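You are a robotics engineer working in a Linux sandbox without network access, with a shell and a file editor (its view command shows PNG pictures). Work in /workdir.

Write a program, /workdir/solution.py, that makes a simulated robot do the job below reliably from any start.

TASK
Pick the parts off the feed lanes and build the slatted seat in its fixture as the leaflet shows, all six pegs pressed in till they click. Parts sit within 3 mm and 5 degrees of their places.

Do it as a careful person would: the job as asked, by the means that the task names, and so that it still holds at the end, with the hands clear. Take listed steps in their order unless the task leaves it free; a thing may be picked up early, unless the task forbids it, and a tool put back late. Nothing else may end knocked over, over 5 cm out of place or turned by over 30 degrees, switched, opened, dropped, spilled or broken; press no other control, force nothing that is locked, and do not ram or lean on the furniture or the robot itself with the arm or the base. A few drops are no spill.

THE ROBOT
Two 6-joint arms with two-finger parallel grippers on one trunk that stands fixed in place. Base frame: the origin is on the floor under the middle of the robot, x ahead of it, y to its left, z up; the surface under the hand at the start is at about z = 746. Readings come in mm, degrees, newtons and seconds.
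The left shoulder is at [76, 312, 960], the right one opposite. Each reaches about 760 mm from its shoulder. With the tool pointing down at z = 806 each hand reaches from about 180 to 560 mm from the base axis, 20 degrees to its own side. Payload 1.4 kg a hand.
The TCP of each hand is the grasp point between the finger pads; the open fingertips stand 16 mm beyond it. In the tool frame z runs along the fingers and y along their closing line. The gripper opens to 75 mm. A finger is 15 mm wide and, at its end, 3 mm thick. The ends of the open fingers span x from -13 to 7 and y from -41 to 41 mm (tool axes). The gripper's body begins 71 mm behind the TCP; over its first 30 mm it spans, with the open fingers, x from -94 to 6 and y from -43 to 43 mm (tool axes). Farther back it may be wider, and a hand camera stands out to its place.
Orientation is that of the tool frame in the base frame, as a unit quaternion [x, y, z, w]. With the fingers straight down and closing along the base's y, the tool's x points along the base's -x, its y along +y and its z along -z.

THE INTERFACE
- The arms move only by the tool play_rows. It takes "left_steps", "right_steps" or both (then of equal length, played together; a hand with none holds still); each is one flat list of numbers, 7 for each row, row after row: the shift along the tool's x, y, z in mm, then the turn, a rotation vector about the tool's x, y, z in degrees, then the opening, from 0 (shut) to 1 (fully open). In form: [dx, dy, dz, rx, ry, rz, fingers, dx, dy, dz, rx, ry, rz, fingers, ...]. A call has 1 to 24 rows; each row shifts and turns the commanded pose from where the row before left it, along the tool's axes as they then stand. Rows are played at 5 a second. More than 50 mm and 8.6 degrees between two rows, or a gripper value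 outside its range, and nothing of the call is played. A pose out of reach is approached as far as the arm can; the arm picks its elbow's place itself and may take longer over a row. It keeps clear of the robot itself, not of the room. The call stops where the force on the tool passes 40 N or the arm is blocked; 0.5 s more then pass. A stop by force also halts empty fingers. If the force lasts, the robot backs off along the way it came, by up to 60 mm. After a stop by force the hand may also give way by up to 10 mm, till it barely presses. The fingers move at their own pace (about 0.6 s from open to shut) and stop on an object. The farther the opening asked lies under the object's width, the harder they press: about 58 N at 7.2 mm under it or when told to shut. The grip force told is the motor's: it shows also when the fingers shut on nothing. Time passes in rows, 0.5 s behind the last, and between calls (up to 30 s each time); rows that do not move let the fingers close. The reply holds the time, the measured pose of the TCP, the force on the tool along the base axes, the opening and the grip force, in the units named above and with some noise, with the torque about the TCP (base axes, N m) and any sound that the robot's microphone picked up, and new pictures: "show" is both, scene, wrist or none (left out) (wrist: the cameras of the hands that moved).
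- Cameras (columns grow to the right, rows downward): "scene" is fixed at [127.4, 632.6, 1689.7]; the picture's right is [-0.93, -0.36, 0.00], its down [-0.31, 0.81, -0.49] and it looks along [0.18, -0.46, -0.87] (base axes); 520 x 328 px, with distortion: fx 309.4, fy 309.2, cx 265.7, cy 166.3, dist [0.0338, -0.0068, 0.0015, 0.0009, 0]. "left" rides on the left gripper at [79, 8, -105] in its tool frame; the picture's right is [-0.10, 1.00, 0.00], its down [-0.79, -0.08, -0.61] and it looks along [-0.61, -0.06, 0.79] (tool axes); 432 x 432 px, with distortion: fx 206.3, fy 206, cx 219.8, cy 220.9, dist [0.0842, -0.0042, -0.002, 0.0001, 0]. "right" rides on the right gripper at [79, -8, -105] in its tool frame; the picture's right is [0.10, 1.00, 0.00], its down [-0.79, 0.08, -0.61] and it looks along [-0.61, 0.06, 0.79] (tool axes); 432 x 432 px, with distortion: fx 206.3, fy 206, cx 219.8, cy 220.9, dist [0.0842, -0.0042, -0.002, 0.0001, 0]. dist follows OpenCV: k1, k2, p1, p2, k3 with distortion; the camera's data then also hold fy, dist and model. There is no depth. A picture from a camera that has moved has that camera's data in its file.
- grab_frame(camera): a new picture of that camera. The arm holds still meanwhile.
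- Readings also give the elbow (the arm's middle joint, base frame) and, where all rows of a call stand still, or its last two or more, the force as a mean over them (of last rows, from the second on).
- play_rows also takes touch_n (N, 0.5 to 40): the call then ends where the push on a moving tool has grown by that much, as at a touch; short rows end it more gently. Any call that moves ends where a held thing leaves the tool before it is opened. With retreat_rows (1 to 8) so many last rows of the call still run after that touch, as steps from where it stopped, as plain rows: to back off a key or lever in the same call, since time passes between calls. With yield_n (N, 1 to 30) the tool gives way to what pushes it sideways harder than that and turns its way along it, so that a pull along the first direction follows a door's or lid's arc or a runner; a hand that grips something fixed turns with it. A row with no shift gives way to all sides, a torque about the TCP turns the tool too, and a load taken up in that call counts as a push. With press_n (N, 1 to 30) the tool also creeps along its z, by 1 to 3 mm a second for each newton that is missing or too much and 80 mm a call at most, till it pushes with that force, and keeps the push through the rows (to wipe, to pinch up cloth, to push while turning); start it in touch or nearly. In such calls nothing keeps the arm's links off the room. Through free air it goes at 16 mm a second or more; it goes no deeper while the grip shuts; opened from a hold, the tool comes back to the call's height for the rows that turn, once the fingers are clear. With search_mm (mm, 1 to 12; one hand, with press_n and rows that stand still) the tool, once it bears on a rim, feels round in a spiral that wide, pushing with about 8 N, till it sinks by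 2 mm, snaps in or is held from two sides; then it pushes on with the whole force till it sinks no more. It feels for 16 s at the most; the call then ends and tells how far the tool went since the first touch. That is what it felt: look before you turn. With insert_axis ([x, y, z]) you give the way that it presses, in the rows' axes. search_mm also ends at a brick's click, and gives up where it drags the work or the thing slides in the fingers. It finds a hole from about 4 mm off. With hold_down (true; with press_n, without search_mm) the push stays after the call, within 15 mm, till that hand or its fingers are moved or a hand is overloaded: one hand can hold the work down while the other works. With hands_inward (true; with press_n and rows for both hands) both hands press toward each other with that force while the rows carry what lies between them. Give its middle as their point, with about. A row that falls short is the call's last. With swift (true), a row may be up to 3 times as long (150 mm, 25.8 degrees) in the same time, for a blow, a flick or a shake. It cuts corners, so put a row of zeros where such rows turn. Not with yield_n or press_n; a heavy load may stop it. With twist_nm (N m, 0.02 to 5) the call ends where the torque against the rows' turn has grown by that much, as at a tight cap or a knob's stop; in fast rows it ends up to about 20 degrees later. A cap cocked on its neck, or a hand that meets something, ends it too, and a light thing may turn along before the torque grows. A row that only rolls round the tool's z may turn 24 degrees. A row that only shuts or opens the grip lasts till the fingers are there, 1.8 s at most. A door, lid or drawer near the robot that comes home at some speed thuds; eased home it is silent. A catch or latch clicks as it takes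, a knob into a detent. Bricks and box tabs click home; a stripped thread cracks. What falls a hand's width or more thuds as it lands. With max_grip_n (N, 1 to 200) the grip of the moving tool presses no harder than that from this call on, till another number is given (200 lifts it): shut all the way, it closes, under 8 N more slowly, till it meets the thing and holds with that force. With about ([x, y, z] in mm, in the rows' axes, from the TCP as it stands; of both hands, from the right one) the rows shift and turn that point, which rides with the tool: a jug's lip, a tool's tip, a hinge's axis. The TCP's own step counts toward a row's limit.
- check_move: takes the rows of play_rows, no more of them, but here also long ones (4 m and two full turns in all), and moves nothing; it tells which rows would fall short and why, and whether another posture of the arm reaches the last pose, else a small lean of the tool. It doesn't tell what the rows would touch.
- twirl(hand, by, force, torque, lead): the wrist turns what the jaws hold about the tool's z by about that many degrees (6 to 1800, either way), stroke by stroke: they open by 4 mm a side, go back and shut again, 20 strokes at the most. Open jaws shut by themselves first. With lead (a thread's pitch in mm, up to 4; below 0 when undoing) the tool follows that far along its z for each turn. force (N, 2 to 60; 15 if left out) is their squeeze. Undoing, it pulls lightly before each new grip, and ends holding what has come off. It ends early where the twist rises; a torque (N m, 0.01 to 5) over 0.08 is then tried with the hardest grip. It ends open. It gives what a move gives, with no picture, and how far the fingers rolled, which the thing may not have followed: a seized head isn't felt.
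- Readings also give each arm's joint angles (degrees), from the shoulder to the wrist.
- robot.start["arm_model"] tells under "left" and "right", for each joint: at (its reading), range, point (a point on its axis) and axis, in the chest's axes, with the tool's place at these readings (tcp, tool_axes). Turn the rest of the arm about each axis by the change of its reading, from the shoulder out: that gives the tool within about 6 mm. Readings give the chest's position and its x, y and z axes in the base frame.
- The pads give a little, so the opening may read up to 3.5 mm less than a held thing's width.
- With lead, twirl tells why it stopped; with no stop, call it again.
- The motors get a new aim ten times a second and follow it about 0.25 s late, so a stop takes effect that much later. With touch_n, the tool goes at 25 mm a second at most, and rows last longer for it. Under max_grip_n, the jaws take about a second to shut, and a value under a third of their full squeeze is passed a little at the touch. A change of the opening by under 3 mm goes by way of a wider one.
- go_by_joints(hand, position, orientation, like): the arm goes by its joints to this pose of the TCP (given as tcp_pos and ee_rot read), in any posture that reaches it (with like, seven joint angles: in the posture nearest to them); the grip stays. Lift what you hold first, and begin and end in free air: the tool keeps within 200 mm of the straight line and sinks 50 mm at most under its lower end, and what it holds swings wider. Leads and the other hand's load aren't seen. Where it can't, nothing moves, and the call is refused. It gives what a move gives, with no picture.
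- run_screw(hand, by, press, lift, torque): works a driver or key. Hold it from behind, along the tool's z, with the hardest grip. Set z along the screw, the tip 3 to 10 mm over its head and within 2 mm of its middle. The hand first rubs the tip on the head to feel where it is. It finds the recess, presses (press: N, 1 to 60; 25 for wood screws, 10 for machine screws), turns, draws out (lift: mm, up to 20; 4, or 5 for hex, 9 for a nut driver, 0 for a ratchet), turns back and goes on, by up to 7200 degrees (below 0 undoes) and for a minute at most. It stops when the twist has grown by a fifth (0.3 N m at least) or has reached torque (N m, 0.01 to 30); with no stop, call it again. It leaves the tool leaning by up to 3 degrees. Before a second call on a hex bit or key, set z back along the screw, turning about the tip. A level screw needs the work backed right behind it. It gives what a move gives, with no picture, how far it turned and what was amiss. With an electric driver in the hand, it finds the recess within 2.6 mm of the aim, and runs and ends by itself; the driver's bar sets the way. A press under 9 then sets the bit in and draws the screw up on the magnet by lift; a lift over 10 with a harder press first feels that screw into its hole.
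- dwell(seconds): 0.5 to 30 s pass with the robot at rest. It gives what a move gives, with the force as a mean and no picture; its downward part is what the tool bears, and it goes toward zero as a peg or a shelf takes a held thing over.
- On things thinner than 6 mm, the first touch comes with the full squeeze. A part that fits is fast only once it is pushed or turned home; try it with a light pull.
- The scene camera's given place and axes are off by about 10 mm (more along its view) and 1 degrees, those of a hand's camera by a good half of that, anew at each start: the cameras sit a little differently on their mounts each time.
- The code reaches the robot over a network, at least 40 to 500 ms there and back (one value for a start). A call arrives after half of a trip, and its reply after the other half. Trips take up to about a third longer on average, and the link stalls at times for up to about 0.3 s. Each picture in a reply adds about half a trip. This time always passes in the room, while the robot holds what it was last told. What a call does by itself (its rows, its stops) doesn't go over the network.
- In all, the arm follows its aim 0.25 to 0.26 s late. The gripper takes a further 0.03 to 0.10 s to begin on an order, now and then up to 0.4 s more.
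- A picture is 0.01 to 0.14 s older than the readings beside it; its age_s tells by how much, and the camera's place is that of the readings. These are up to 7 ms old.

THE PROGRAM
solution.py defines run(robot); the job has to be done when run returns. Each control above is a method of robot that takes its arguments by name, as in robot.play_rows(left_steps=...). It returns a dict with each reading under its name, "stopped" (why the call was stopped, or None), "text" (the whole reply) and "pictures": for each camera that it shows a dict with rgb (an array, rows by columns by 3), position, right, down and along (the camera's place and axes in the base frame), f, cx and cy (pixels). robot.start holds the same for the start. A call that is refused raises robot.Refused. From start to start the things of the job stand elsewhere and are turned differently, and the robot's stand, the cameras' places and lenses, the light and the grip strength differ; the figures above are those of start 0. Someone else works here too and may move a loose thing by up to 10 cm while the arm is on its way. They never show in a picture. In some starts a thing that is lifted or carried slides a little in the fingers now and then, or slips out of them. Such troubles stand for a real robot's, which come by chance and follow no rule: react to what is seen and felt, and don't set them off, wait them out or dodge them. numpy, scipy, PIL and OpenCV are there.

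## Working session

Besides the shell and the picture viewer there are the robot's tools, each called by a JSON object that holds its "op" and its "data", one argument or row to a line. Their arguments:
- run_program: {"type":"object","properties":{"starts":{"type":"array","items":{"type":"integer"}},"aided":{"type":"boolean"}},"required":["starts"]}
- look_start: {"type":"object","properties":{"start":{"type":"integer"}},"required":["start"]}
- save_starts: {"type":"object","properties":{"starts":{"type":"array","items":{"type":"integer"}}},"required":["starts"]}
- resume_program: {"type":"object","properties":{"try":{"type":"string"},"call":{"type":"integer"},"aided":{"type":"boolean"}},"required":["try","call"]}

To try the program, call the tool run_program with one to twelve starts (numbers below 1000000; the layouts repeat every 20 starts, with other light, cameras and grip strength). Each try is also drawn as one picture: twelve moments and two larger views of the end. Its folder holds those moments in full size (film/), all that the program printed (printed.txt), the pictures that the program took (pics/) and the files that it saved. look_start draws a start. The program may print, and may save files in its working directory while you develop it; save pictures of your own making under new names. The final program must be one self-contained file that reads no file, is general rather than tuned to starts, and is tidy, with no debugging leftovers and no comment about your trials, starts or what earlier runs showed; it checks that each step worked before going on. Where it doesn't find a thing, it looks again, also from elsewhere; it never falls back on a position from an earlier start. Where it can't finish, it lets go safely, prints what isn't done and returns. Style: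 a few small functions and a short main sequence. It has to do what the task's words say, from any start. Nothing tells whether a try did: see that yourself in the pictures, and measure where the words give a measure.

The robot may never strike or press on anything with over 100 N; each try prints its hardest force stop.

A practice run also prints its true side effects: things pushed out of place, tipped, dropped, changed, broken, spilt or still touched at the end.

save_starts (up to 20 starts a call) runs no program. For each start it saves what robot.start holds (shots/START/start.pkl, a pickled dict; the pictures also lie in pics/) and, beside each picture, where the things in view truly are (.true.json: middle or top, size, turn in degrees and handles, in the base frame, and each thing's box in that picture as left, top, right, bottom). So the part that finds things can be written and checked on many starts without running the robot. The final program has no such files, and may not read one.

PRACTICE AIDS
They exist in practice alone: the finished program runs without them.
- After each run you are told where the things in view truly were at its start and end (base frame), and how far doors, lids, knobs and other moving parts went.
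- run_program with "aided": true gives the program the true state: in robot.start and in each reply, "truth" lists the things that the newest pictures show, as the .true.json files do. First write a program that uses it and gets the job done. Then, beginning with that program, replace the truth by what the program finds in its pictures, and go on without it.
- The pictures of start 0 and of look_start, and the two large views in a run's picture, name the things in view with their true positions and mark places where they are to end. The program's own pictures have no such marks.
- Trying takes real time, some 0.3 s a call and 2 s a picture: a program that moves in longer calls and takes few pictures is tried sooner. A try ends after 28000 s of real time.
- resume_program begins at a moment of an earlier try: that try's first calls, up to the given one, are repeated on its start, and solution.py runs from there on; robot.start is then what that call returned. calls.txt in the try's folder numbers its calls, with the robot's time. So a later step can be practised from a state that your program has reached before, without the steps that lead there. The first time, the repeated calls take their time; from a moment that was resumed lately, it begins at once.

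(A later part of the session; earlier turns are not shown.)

{"op": "run_program", "data": {
  "starts": [520,521,522,523,524,525,526,527,528,529,530],
  "aided": false
}}

```text
start 520: the program ran to its end; ended at 1236 s after 759 calls; force stops 0; side effects: none; picture: runs/036_start520/film.png
truly, at the start (base frame, mm): pale seat slat middle [330.0, 528.0, 791.0], turned 0.0 degrees; brown seat slat middle [330.0, 393.0, 791.0], turned 0.0 degrees; pale seat slat middle [330.0, -209.0, 791.0], turned 0.0 degrees; brown seat slat middle [330.0, -344.0, 791.0], turned 0.0 degrees; pale seat slat middle [330.0, 258.0, 791.0], turned 0.0 degrees; square side rail middle [330.0, 317.0, 789.0], turned 0.0 degrees; square side rail middle [330.0, -150.0, 789.0], turned 0.0 degrees; flat cross rail middle [330.0, 457.0, 788.0], turned 0.0 degrees; flat cross rail middle [330.0, -280.0, 788.0], turned 0.0 degrees; brown peg middle [501.0, 176.0, 762.0], turned 150.0 degrees; brown peg middle [569.0, 284.0, 762.0], turned 46.0 degrees; brown peg middle [542.0, 375.0, 762.0], turned 168.0 degrees; brown peg middle [595.0, -173.0, 762.0], turned -25.0 degrees; brown peg middle [542.0, -138.0, 762.0], turned 94.0 degrees; brown peg middle [555.0, -179.0, 762.0], turned -107.0 degrees
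truly, at the end (base frame, mm): pale seat slat middle [214.0, 50.0, 759.0], turned -90.0 degrees; brown seat slat middle [388.0, 50.0, 759.0], turned -90.0 degrees; pale seat slat middle [330.0, 50.0, 759.0], turned 90.0 degrees; brown seat slat middle [272.0, 50.0, 759.0], turned 90.0 degrees; pale seat slat middle [446.0, 50.0, 759.0], turned -90.0 degrees; square side rail middle [330.0, 140.0, 777.0], turned 0.0 degrees; square side rail middle [330.0, -40.0, 777.0], turned 0.0 degrees; flat cross rail middle [446.0, 50.0, 781.0], turned -90.0 degrees; flat cross rail middle [214.0, 50.0, 781.0], turned 90.0 degrees; brown peg middle [214.0, 140.0, 780.0], turned -70.0 degrees; brown peg middle [446.0, 140.0, 780.0], turned -165.0 degrees; brown peg middle [330.0, 140.0, 780.0], turned -122.0 degrees; brown peg middle [446.0, -40.0, 780.0], turned 15.0 degrees; brown peg middle [214.0, -40.0, 780.0], turned 165.0 degrees; brown peg middle [330.0, -40.0, 779.0], turned 124.0 degrees
Done: the seat is built and all pegs are home.

start 521: the program ran to its end; ended at 1046 s after 746 calls; force stops 0; side effects: none; picture: runs/036_start521/film.png
truly, at the start (base frame, mm): pale seat slat middle [380.0, 528.0, 791.0], turned 0.0 degrees; brown seat slat middle [380.0, 393.0, 791.0], turned 0.0 degrees; pale seat slat middle [380.0, -209.0, 791.0], turned 0.0 degrees; brown seat slat middle [380.0, -344.0, 791.0], turned 0.0 degrees; pale seat slat middle [380.0, 258.0, 791.0], turned 0.0 degrees; square side rail middle [380.0, 317.0, 789.0], turned 0.0 degrees; square side rail middle [380.0, -150.0, 789.0], turned 0.0 degrees; flat cross rail middle [380.0, 457.0, 788.0], turned 0.0 degrees; flat cross rail middle [380.0, -280.0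, 788.0], turned 0.0 degrees; brown peg middle [624.0, 262.0, 762.0], turned 38.0 degrees; brown peg middle [592.0, -143.0, 762.0], turned 34.0 degrees; brown peg middle [648.0, 6.0, 762.0], turned -39.0 degrees; brown peg middle [581.0, 251.0, 762.0], turned 68.0 degrees; brown peg middle [547.0, -12.0, 762.0], turned 31.0 degrees; brown peg middle [547.0, 68.0, 762.0], turned -145.0 degrees
truly, at the end (base frame, mm): pale seat slat middle [380.0, 50.0, 759.0], turned -90.0 degrees; brown seat slat middle [438.0, 50.0, 759.0], turned -90.0 degrees; pale seat slat middle [264.0, 50.0, 759.0], turned 90.0 degrees; brown seat slat middle [322.0, 50.0, 759.0], turned 90.0 degrees; pale seat slat middle [496.0, 50.0, 759.0], turned -90.0 degrees; square side rail middle [380.0, 140.0, 777.0], turned 0.0 degrees; square side rail middle [380.0, -40.0, 777.0], turned 0.0 degrees; flat cross rail middle [496.0, 51.0, 781.0], turned -90.0 degrees; flat cross rail middle [264.0, 50.0, 781.0], turned 90.0 degrees; brown peg middle [496.0, 140.0, 780.0], turned 86.0 degrees; brown peg middle [264.0, -40.0, 780.0], turned 134.0 degrees; brown peg middle [496.0, -39.0, 780.0], turned 11.0 degrees; brown peg middle [264.0, 140.0, 780.0], turned -21.0 degrees; brown peg middle [380.0, -40.0, 780.0], turned 32.0 degrees
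Done: the seat is built and all pegs are home.

start 522: the program ran to its end; ended at 931 s after 664 calls; force stops 0; side effects: none; picture: runs/036_start522/film.png
truly, at the start (base frame, mm): pale seat slat middle [330.0, 528.0, 791.0], turned 0.0 degrees; brown seat slat middle [330.0, 393.0, 791.0], turned 0.0 degrees; pale seat slat middle [330.0, -209.0, 791.0], turned 0.0 degrees; brown seat slat middle [330.0, -344.0, 791.0], turned 0.0 degrees; pale seat slat middle [330.0, 258.0, 791.0], turned 0.0 degrees; square side rail middle [330.0, 317.0, 789.0], turned 0.0 degrees; square side rail middle [330.0, -150.0, 789.0], turned 0.0 degrees; flat cross rail middle [330.0, 457.0, 788.0], turned 0.0 degrees; flat cross rail middle [330.0, -280.0, 788.0], turned 0.0 degrees; brown peg middle [548.0, 291.0, 762.0], turned 142.0 degrees; brown peg middle [650.0, 336.0, 762.0], turned 101.0 degrees; brown peg middle [568.0, -124.0, 762.0], turned -171.0 degrees; brown peg middle [500.0, 14.0, 762.0], turned -154.0 degrees; brown peg middle [560.0, -247.0, 762.0], turned -26.0 degrees; brown peg middle [539.0, 231.0, 762.0], turned 46.0 degrees
truly, at the end (base frame, mm): pale seat slat middle [214.0, 50.0, 759.0], turned -90.0 degrees; brown seat slat middle [388.0, 50.0, 759.0], turned -90.0 degrees; pale seat slat middle [330.0, 50.0, 759.0], turned 90.0 degrees; brown seat slat middle [272.0, 50.0, 759.0], turned 90.0 degrees; pale seat slat middle [446.0, 50.0, 759.0], turned -90.0 degrees; square side rail middle [330.0, 140.0, 777.0], turned 0.0 degrees; square side rail middle [330.0, -40.0, 777.0], turned 0.0 degrees; flat cross rail middle [446.0, 50.0, 781.0], turned -90.0 degrees; flat cross rail middle [214.0, 51.0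, 781.0], turned 90.0 degrees; brown peg middle [330.0, -39.0, 780.0], turned 79.0 degrees; brown peg middle [446.0, -40.0, 780.0], turned 121.0 degrees; brown peg middle [446.0, 140.0, 780.0], turned -85.0 degrees; brown peg middle [214.0, -39.0, 780.0], turned 44.0 degrees
Done: the seat is built and all pegs are home.

start 523: the program ran to its end; ended at 2735 s after 1236 calls; force stops 1, the hardest at 43 N; side effects: none; picture: runs/036_start523/film.png
truly, at the start (base frame, mm): pale seat slat middle [330.0, 528.0, 791.0], turned 0.0 degrees; brown seat slat middle [330.0, 393.0, 791.0], turned 0.0 degrees; pale seat slat middle [330.0, -209.0, 791.0], turned 0.0 degrees; brown seat slat middle [330.0, -344.0, 791.0], turned 0.0 degrees; pale seat slat middle [330.0, 258.0, 791.0], turned 0.0 degrees; square side rail middle [330.0, 317.0, 789.0], turned 0.0 degrees; square side rail middle [330.0, -150.0, 789.0], turned 0.0 degrees; flat cross rail middle [330.0, 457.0, 788.0], turned 0.0 degrees; flat cross rail middle [330.0, -280.0, 788.0], turned 0.0 degrees; brown peg middle [499.0, 185.0, 762.0], turned 14.0 degrees; brown peg middle [566.0, 227.0, 762.0], turned 108.0 degrees; brown peg middle [571.0, 270.0, 762.0], turned -169.0 degrees; brown peg middle [600.0, -28.0, 762.0], turned 146.0 degrees; brown peg middle [491.0, 97.0, 762.0], turned 177.0 degrees; brown peg middle [597.0, 40.0, 762.0], turned -22.0 degrees
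truly, at the end (base frame, mm): pale seat slat middle [446.0, 50.0, 759.0], turned -90.0 degrees; brown seat slat middle [388.0, 50.0, 759.0], turned -90.0 degrees; pale seat slat middle [330.0, 50.0, 759.0], turned 90.0 degrees; brown seat slat middle [272.0, 50.0, 759.0], turned 90.0 degrees; pale seat slat middle [214.0, 50.0, 759.0], turned 90.0 degrees; square side rail middle [330.0, 140.0, 777.0], turned 0.0 degrees; square side rail middle [330.0, -40.0, 777.0], turned 0.0 degrees; flat cross rail middle [446.0, 50.0, 781.0], turned -90.0 degrees; flat cross rail middle [214.0, 50.0, 781.0], turned 90.0 degrees; brown peg middle [214.0, -40.0, 780.0], turned 115.0 degrees; brown peg middle [446.0, 140.0, 780.0], turned 48.0 degrees; brown peg middle [214.0, 140.0, 780.0], turned 82.0 degrees; brown peg middle [330.0, -40.0, 779.0], turned 97.0 degrees; brown peg middle [492.0, 119.0, 748.0], turned 2.0 degrees; brown peg middle [330.0, 140.0, 779.0], turned 68.0 degrees
Setback: a peg is no longer where it was seen.
Setback: a peg is no longer where it was seen.
Setback: the left hand did not get to its place.
Setback: the left hand did not get to its place.
Setback: a peg lies where the hands cannot take it.
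Setback: a peg is no longer where it was seen.
Setback: a peg lies where the hands cannot take it.
Setback: a peg lies where the hands cannot take it.
Setback: a peg is no longer where it was seen.
Setback: a peg lies where the hands cannot take it.
Not done: place a peg, click a peg home.

start 524: the program ran to its end; ended at 1718 s after 1278 calls; force stops 4, the hardest at 42 N; side effects: none; picture: runs/036_start524/film.png
truly, at the start (base frame, mm): pale seat slat middle [330.0, 528.0, 791.0], turned 0.0 degrees; brown seat slat middle [330.0, 393.0, 791.0], turned 0.0 degrees; pale seat slat middle [330.0, -209.0, 791.0], turned 0.0 degrees; brown seat slat middle [330.0, -344.0, 791.0], turned 0.0 degrees; pale seat slat middle [330.0, 258.0, 791.0], turned 0.0 degrees; square side rail middle [330.0, 317.0, 789.0], turned 0.0 degrees; square side rail middle [330.0, -150.0, 789.0], turned 0.0 degrees; flat cross rail middle [330.0, 457.0, 788.0], turned 0.0 degrees; flat cross rail middle [330.0, -280.0, 788.0], turned 0.0 degrees; brown peg middle [498.0, 108.0, 762.0], turned 108.0 degrees; brown peg middle [608.0, 371.0, 762.0], turned 26.0 degrees; brown peg middle [497.0, -5.0, 762.0], turned 164.0 degrees; brown peg middle [497.0, 69.0, 762.0], turned 106.0 degrees
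truly, at the end (base frame, mm): brown seat slat middle [388.0, 50.0, 759.0], turned -90.0 degrees; pale seat slat middle [330.0, 50.0, 759.0], turned 90.0 degrees; brown seat slat middle [272.0, 50.0, 759.0], turned 90.0 degrees; pale seat slat middle [446.0, 50.0, 759.0], turned -90.0 degrees; square side rail middle [330.0, 140.0, 777.0], turned 0.0 degrees; square side rail middle [330.0, -40.0, 777.0], turned 0.0 degrees; flat cross rail middle [446.0, 50.0, 781.0], turned -90.0 degrees; flat cross rail middle [214.0, 50.0, 781.0], turned 90.0 degrees; brown peg middle [330.0, -40.0, 780.0], turned 115.0 degrees; brown peg middle [446.0, -40.0, 780.0], turned -81.0 degrees
Setback: a cross rail does not lie in its place.
Setback: a cross rail does not go into its place.
Setback: a cross rail does not go into its place.
Done: the seat is built and all pegs are home.

start 525: the program ran to its end; ended at 1282 s after 723 calls; force stops 0; side effects: none; picture: runs/036_start525/film.png
truly, at the start (base frame, mm): pale seat slat middle [330.0, 528.0, 791.0], turned 0.0 degrees; brown seat slat middle [330.0, 393.0, 791.0], turned 0.0 degrees; pale seat slat middle [330.0, -209.0, 791.0], turned 0.0 degrees; brown seat slat middle [330.0, -344.0, 791.0], turned 0.0 degrees; pale seat slat middle [330.0, 258.0, 791.0], turned 0.0 degrees; square side rail middle [330.0, 317.0, 789.0], turned 0.0 degrees; square side rail middle [330.0, -150.0, 789.0], turned 0.0 degrees; flat cross rail middle [330.0, 457.0, 788.0], turned 0.0 degrees; flat cross rail middle [330.0, -280.0, 788.0], turned 0.0 degrees; brown peg middle [575.0, 325.0, 762.0], turned 97.0 degrees; brown peg middle [592.0, 201.0, 762.0], turned -129.0 degrees; brown peg middle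 [521.0, 31.0, 762.0], turned -116.0 degrees; brown peg middle [531.0, 283.0, 762.0], turned -21.0 degrees; brown peg middle [534.0, -118.0, 762.0], turned -107.0 degrees; brown peg middle [548.0, 209.0, 762.0], turned -123.0 degrees
truly, at the end (base frame, mm): pale seat slat middle [446.0, 50.0, 759.0], turned -90.0 degrees; brown seat slat middle [388.0, 50.0, 759.0], turned -90.0 degrees; pale seat slat middle [330.0, 50.0, 759.0], turned 90.0 degrees; brown seat slat middle [272.0, 50.0, 759.0], turned 90.0 degrees; pale seat slat middle [214.0, 50.0, 759.0], turned 90.0 degrees; square side rail middle [330.0, 140.0, 777.0], turned 0.0 degrees; square side rail middle [330.0, -40.0, 777.0], turned 0.0 degrees; flat cross rail middle [446.0, 50.0, 781.0], turned -90.0 degrees; flat cross rail middle [214.0, 50.0, 781.0], turned 90.0 degrees; brown peg middle [446.0, 140.0, 780.0], turned -169.0 degrees; brown peg middle [446.0, -40.0, 780.0], turned -107.0 degrees
Setback: the pale slat slipped out of the fingers.
Done: the seat is built and all pegs are home.

start 526: the program ran to its end; ended at 1593 s after 1193 calls; force stops 3, the hardest at 40 N; side effects: seat cross2 is still touched; picture: runs/036_start526/film.png
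truly, at the start (base frame, mm): pale seat slat middle [330.0, 528.0, 791.0], turned 0.0 degrees; brown seat slat middle [330.0, 393.0, 791.0], turned 0.0 degrees; pale seat slat middle [330.0, -209.0, 791.0], turned 0.0 degrees; brown seat slat middle [330.0, -344.0, 791.0], turned 0.0 degrees; pale seat slat middle [330.0, 258.0, 791.0], turned 0.0 degrees; square side rail middle [330.0, 317.0, 789.0], turned 0.0 degrees; square side rail middle [330.0, -150.0, 789.0], turned 0.0 degrees; flat cross rail middle [330.0, 457.0, 788.0], turned 0.0 degrees; flat cross rail middle [330.0, -280.0, 788.0], turned 0.0 degrees; brown peg middle [596.0, 235.0, 762.0], turned 28.0 degrees; brown peg middle [490.0, 127.0, 762.0], turned 70.0 degrees; brown peg middle [493.0, 77.0, 762.0], turned -106.0 degrees; brown peg middle [556.0, -215.0, 762.0], turned 84.0 degrees; brown peg middle [509.0, -9.0, 762.0], turned 94.0 degrees; brown peg middle [599.0, 79.0, 762.0], turned 87.0 degrees; leaflet middle [724.0, 50.0, 873.0], turned -90.0 degrees
truly, at the end (base frame, mm): pale seat slat middle [446.0, 50.0, 759.0], turned -90.0 degrees; brown seat slat middle [388.0, 50.0, 759.0], turned -90.0 degrees; pale seat slat middle [330.0, 50.0, 759.0], turned 90.0 degrees; brown seat slat middle [272.0, 50.0, 759.0], turned 90.0 degrees; pale seat slat middle [214.0, 50.0, 759.0], turned 90.0 degrees; square side rail middle [330.0, 140.0, 777.0], turned 0.0 degrees; square side rail middle [330.0, -40.0, 777.0], turned 0.0 degrees; flat cross rail middle [446.0, 50.0, 781.0], turned -90.0 degrees; flat cross rail middle [333.0, 251.0, 879.0], turned 0.0 degrees; brown peg middle [596.0, 235.0, 762.0], turned 28.0 degrees; brown peg middle [490.0, 127.0, 762.0], turned 70.0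 degrees; brown peg middle [493.0, 77.0, 762.0], turned -106.0 degrees; brown peg middle [599.0, 79.0, 762.0], turned 87.0 degrees; leaflet middle [724.0, 50.0, 873.0], turned -90.0 degrees
Setback: the brown slat slipped out of the fingers.
Setback: a cross rail does not lie in its place.
Setback: a cross rail does not lie in its place.
Setback: a cross rail does not go into its place.
Setback: a cross rail does not lie in its place.
Setback: a cross rail does not lie in its place.
Setback: a cross rail does not go into its place.
Not done: out of time.

start 527: the program ran to its end; ended at 1329 s after 903 calls; force stops 0; side effects: none; picture: runs/036_start527/film.png
truly, at the start (base frame, mm): pale seat slat middle [430.0, 528.0, 791.0], turned 0.0 degrees; brown seat slat middle [430.0, 393.0, 791.0], turned 0.0 degrees; pale seat slat middle [430.0, -209.0, 791.0], turned 0.0 degrees; brown seat slat middle [430.0, -344.0, 791.0], turned 0.0 degrees; pale seat slat middle [430.0, 258.0, 791.0], turned 0.0 degrees; square side rail middle [430.0, 317.0, 789.0], turned 0.0 degrees; square side rail middle [430.0, -150.0, 789.0], turned 0.0 degrees; flat cross rail middle [430.0, 457.0, 788.0], turned 0.0 degrees; flat cross rail middle [430.0, -280.0, 788.0], turned 0.0 degrees; brown peg middle [674.0, 339.0, 762.0], turned -74.0 degrees; brown peg middle [698.0, -7.0, 762.0], turned 145.0 degrees; brown peg middle [696.0, 185.0, 762.0], turned -66.0 degrees; brown peg middle [676.0, -191.0, 762.0], turned 57.0 degrees; brown peg middle [644.0, 294.0, 762.0], turned -163.0 degrees; brown peg middle [603.0, -9.0, 762.0], turned -106.0 degrees
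truly, at the end (base frame, mm): pale seat slat middle [546.0, 50.0, 759.0], turned 90.0 degrees; brown seat slat middle [488.0, 50.0, 759.0], turned -90.0 degrees; pale seat slat middle [314.0, 50.0, 759.0], turned 90.0 degrees; brown seat slat middle [372.0, 50.0, 759.0], turned 90.0 degrees; pale seat slat middle [430.0, 50.0, 759.0], turned -90.0 degrees; square side rail middle [430.0, 140.0, 777.0], turned 0.0 degrees; square side rail middle [430.0, -40.0, 777.0], turned 0.0 degrees; flat cross rail middle [546.0, 49.0, 781.0], turned -90.0 degrees; flat cross rail middle [314.0, 50.0, 781.0], turned 90.0 degrees; brown peg middle [430.0, 140.0, 780.0], turned 177.0 degrees; brown peg middle [546.0, -41.0, 780.0], turned 87.0 degrees; brown peg middle [546.0, 139.0, 780.0], turned -27.0 degrees; brown peg middle [314.0, 140.0, 780.0], turned -113.0 degrees; brown peg middle [430.0, -40.0, 780.0], turned -175.0 degrees
Setback: the side rail slipped out of the fingers.
Done: the seat is built and all pegs are home.

start 528: the program ran to its end; ended at 1383 s after 878 calls; force stops 0; side effects: none; picture: runs/036_start528/film.png
truly, at the start (base frame, mm): pale seat slat middle [330.0, 528.0, 791.0], turned 0.0 degrees; brown seat slat middle [330.0, 393.0, 791.0], turned 0.0 degrees; pale seat slat middle [330.0, -209.0, 791.0], turned 0.0 degrees; brown seat slat middle [330.0, -344.0, 791.0], turned 0.0 degrees; pale seat slat middle [330.0, 258.0, 791.0], turned 0.0 degrees; square side rail middle [330.0, 317.0, 789.0], turned 0.0 degrees; square side rail middle [330.0, -150.0, 789.0], turned 0.0 degrees; flat cross rail middle [330.0, 457.0, 788.0], turned 0.0 degrees; flat cross rail middle [330.0, -280.0, 788.0], turned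 0.0 degrees; brown peg middle [545.0, -191.0, 762.0], turned -100.0 degrees; brown peg middle [579.0, -28.0, 762.0], turned -106.0 degrees; brown peg middle [481.0, 102.0, 756.0], turned 89.0 degrees; brown peg middle [581.0, -133.0, 762.0], turned 118.0 degrees; brown peg middle [536.0, -120.0, 762.0], turned 3.0 degrees; leaflet middle [722.0, 38.0, 873.0], turned -90.0 degrees
truly, at the end (base frame, mm): pale seat slat middle [446.0, 50.0, 759.0], turned -90.0 degrees; brown seat slat middle [388.0, 50.0, 759.0], turned -90.0 degrees; pale seat slat middle [330.0, 50.0, 759.0], turned 90.0 degrees; brown seat slat middle [272.0, 50.0, 759.0], turned 90.0 degrees; pale seat slat middle [214.0, 50.0, 759.0], turned 90.0 degrees; square side rail middle [330.0, 140.0, 777.0], turned 0.0 degrees; square side rail middle [330.0, -40.0, 777.0], turned 0.0 degrees; flat cross rail middle [446.0, 50.0, 781.0], turned -90.0 degrees; flat cross rail middle [214.0, 50.0, 781.0], turned 90.0 degrees; brown peg middle [214.0, 140.0, 780.0], turned -43.0 degrees; brown peg middle [446.0, -40.0, 780.0], turned 51.0 degrees; brown peg middle [330.0, -40.0, 779.0], turned -26.0 degrees
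Setback: the left hand did not get to its place.
Done: the seat is built and all pegs are home.

start 529: the program ran to its end; ended at 2912 s after 1487 calls; force stops 0; side effects: none; picture: runs/036_start529/film.png
truly, at the start (base frame, mm): pale seat slat middle [430.0, 528.0, 791.0], turned 0.0 degrees; brown seat slat middle [430.0, 393.0, 791.0], turned 0.0 degrees; pale seat slat middle [430.0, -209.0, 791.0], turned 0.0 degrees; brown seat slat middle [430.0, -344.0, 791.0], turned 0.0 degrees; pale seat slat middle [430.0, 258.0, 791.0], turned 0.0 degrees; square side rail middle [430.0, 317.0, 789.0], turned 0.0 degrees; square side rail middle [430.0, -150.0, 789.0], turned 0.0 degrees; flat cross rail middle [430.0, 457.0, 788.0], turned 0.0 degrees; flat cross rail middle [430.0, -280.0, 788.0], turned 0.0 degrees; brown peg middle [645.0, -157.0, 762.0], turned -89.0 degrees; brown peg middle [599.0, -73.0, 762.0], turned -68.0 degrees; brown peg middle [591.0, -20.0, 762.0], turned -22.0 degrees; brown peg middle [682.0, -160.0, 762.0], turned 51.0 degrees; brown peg middle [598.0, 183.0, 762.0], turned -42.0 degrees; brown peg middle [614.0, 91.0, 762.0], turned 135.0 degrees
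truly, at the end (base frame, mm): pale seat slat middle [546.0, 50.0, 759.0], turned -90.0 degrees; brown seat slat middle [488.0, 50.0, 759.0], turned 90.0 degrees; pale seat slat middle [314.0, 50.0, 759.0], turned 90.0 degrees; brown seat slat middle [372.0, 50.0, 759.0], turned 90.0 degrees; pale seat slat middle [430.0, 50.0, 759.0], turned -90.0 degrees; square side rail middle [430.0, 140.0, 777.0], turned 0.0 degrees; square side rail middle [430.0, -40.0, 777.0], turned 0.0 degrees; flat cross rail middle [546.0, 50.0, 781.0], turned -90.0 degrees; flat cross rail middle [314.0, 50.0, 781.0], turned 90.0 degrees; brown peg middle [546.0, -40.0, 780.0], turned -67.0 degrees; brown peg middle [590.0, -75.0, 753.0], turned 97.0 degrees; brown peg middle [546.0, 140.0, 780.0], turned 95.0 degrees
Setback: the pale slat slipped out of the fingers.
Setback: the pale slat slipped out of the fingers.
Setback: the side rail slipped out of the fingers.
Setback: a peg does not go into its hole.
Setback: a peg lies where the hands cannot take it.
Setback: a peg is no longer where it was seen.
Setback: a peg lies where the hands cannot take it.
Setback: a peg lies where the hands cannot take it.
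Setback: a peg lies where the hands cannot take it.
Setback: a peg lies where the hands cannot take it.
Setback: a peg lies where the hands cannot take it.
Setback: a peg is no longer where it was seen.
Not done: out of time.

start 530: the program ran to its end; ended at 973 s after 696 calls; force stops 0; side effects: none; picture: runs/036_start530/film.png
truly, at the start (base frame, mm): pale seat slat middle [330.0, 528.0, 791.0], turned 0.0 degrees; brown seat slat middle [330.0, 393.0, 791.0], turned 0.0 degrees; pale seat slat middle [330.0, -209.0, 791.0], turned 0.0 degrees; brown seat slat middle [330.0, -344.0, 791.0], turned 0.0 degrees; pale seat slat middle [330.0, 258.0, 791.0], turned 0.0 degrees; square side rail middle [330.0, 317.0, 789.0], turned 0.0 degrees; square side rail middle [330.0, -150.0, 789.0], turned 0.0 degrees; flat cross rail middle [330.0, 457.0, 788.0], turned 0.0 degrees; flat cross rail middle [330.0, -280.0, 788.0], turned 0.0 degrees; brown peg middle [511.0, 197.0, 762.0], turned 104.0 degrees; brown peg middle [588.0, -124.0, 762.0], turned 176.0 degrees; brown peg middle [551.0, 230.0, 762.0], turned -158.0 degrees; brown peg middle [542.0, -228.0, 762.0], turned 156.0 degrees; brown peg middle [524.0, 90.0, 762.0], turned 78.0 degrees; brown peg middle [496.0, 157.0, 762.0], turned -152.0 degrees
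truly, at the end (base frame, mm): pale seat slat middle [214.0, 50.0, 759.0], turned -90.0 degrees; brown seat slat middle [388.0, 50.0, 759.0], turned -90.0 degrees; pale seat slat middle [330.0, 50.0, 759.0], turned 90.0 degrees; brown seat slat middle [272.0, 50.0, 759.0], turned 90.0 degrees; pale seat slat middle [446.0, 50.0, 759.0], turned -90.0 degrees; square side rail middle [330.0, 140.0, 777.0], turned 0.0 degrees; square side rail middle [330.0, -40.0, 777.0], turned 0.0 degrees; flat cross rail middle [446.0, 50.0, 781.0], turned -90.0 degrees; flat cross rail middle [214.0, 50.0, 781.0], turned 90.0 degrees; brown peg middle [446.0, -40.0, 780.0], turned 108.0 degrees; brown peg middle [214.0, 140.0, 780.0], turned -89.0 degrees; brown peg middle [330.0, -40.0, 779.0], turned -164.0 degrees; brown peg middle [446.0, 140.0, 780.0], turned 97.0 degrees; brown peg middle [330.0, 140.0, 779.0], turned -172.0 degrees
Done: the seat is built and all pegs are home.
```

```bash
cd /workdir && cp solution.py tested_with_time_limit.py && cp final_candidate.py solution.py && python3 -m py_compile solution.py && tail -16 solution.py
```

```text
        arm.move(arm.within_reach(raised(arm.tool(), 80)))


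def run(robot):
    cell = Cell(robot)
    try:
        for arm in cell.arms:
            make_way(cell, arm)
            calibrate(cell, arm)
        assemble(cell)
    except (Failed, robot.Refused) as failure:
        print(f"Stopped: {failure}.")
    for arm in cell.arms:
        withdraw(cell, arm)
    undone = ", ".join(left_to_do(cell))
    print(f"Not done: {undone}." if undone else "Done: the seat is built and all pegs are home.")
```

```bash
cd /workdir && python3 -m py_compile solution.py && echo compiles; cmp solution.py final_candidate.py && echo same_as_final; diff solution.py tested_with_time_limit.py | head -40
```

```text
compiles
same_as_final
1716a1717,1740
> 
> 
> # ---------------------------------------------------------------- time limit
> 
> import time
> 
> 
> class OutOfTime(Exception):
>     """The time allowed for the job has passed."""
> 
> 
> def run(robot, job=run, send=Arm.send, allowed=8500):
>     end = time.time() + allowed
> 
>     def send_in_time(arm, rows, options):
>         if time.time() > end:
>             raise OutOfTime
>         return send(arm, rows, options)
> 
>     Arm.send = send_in_time
>     try:
>         job(robot)
>     except OutOfTime:
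>         print("Not done: out of time.")
```

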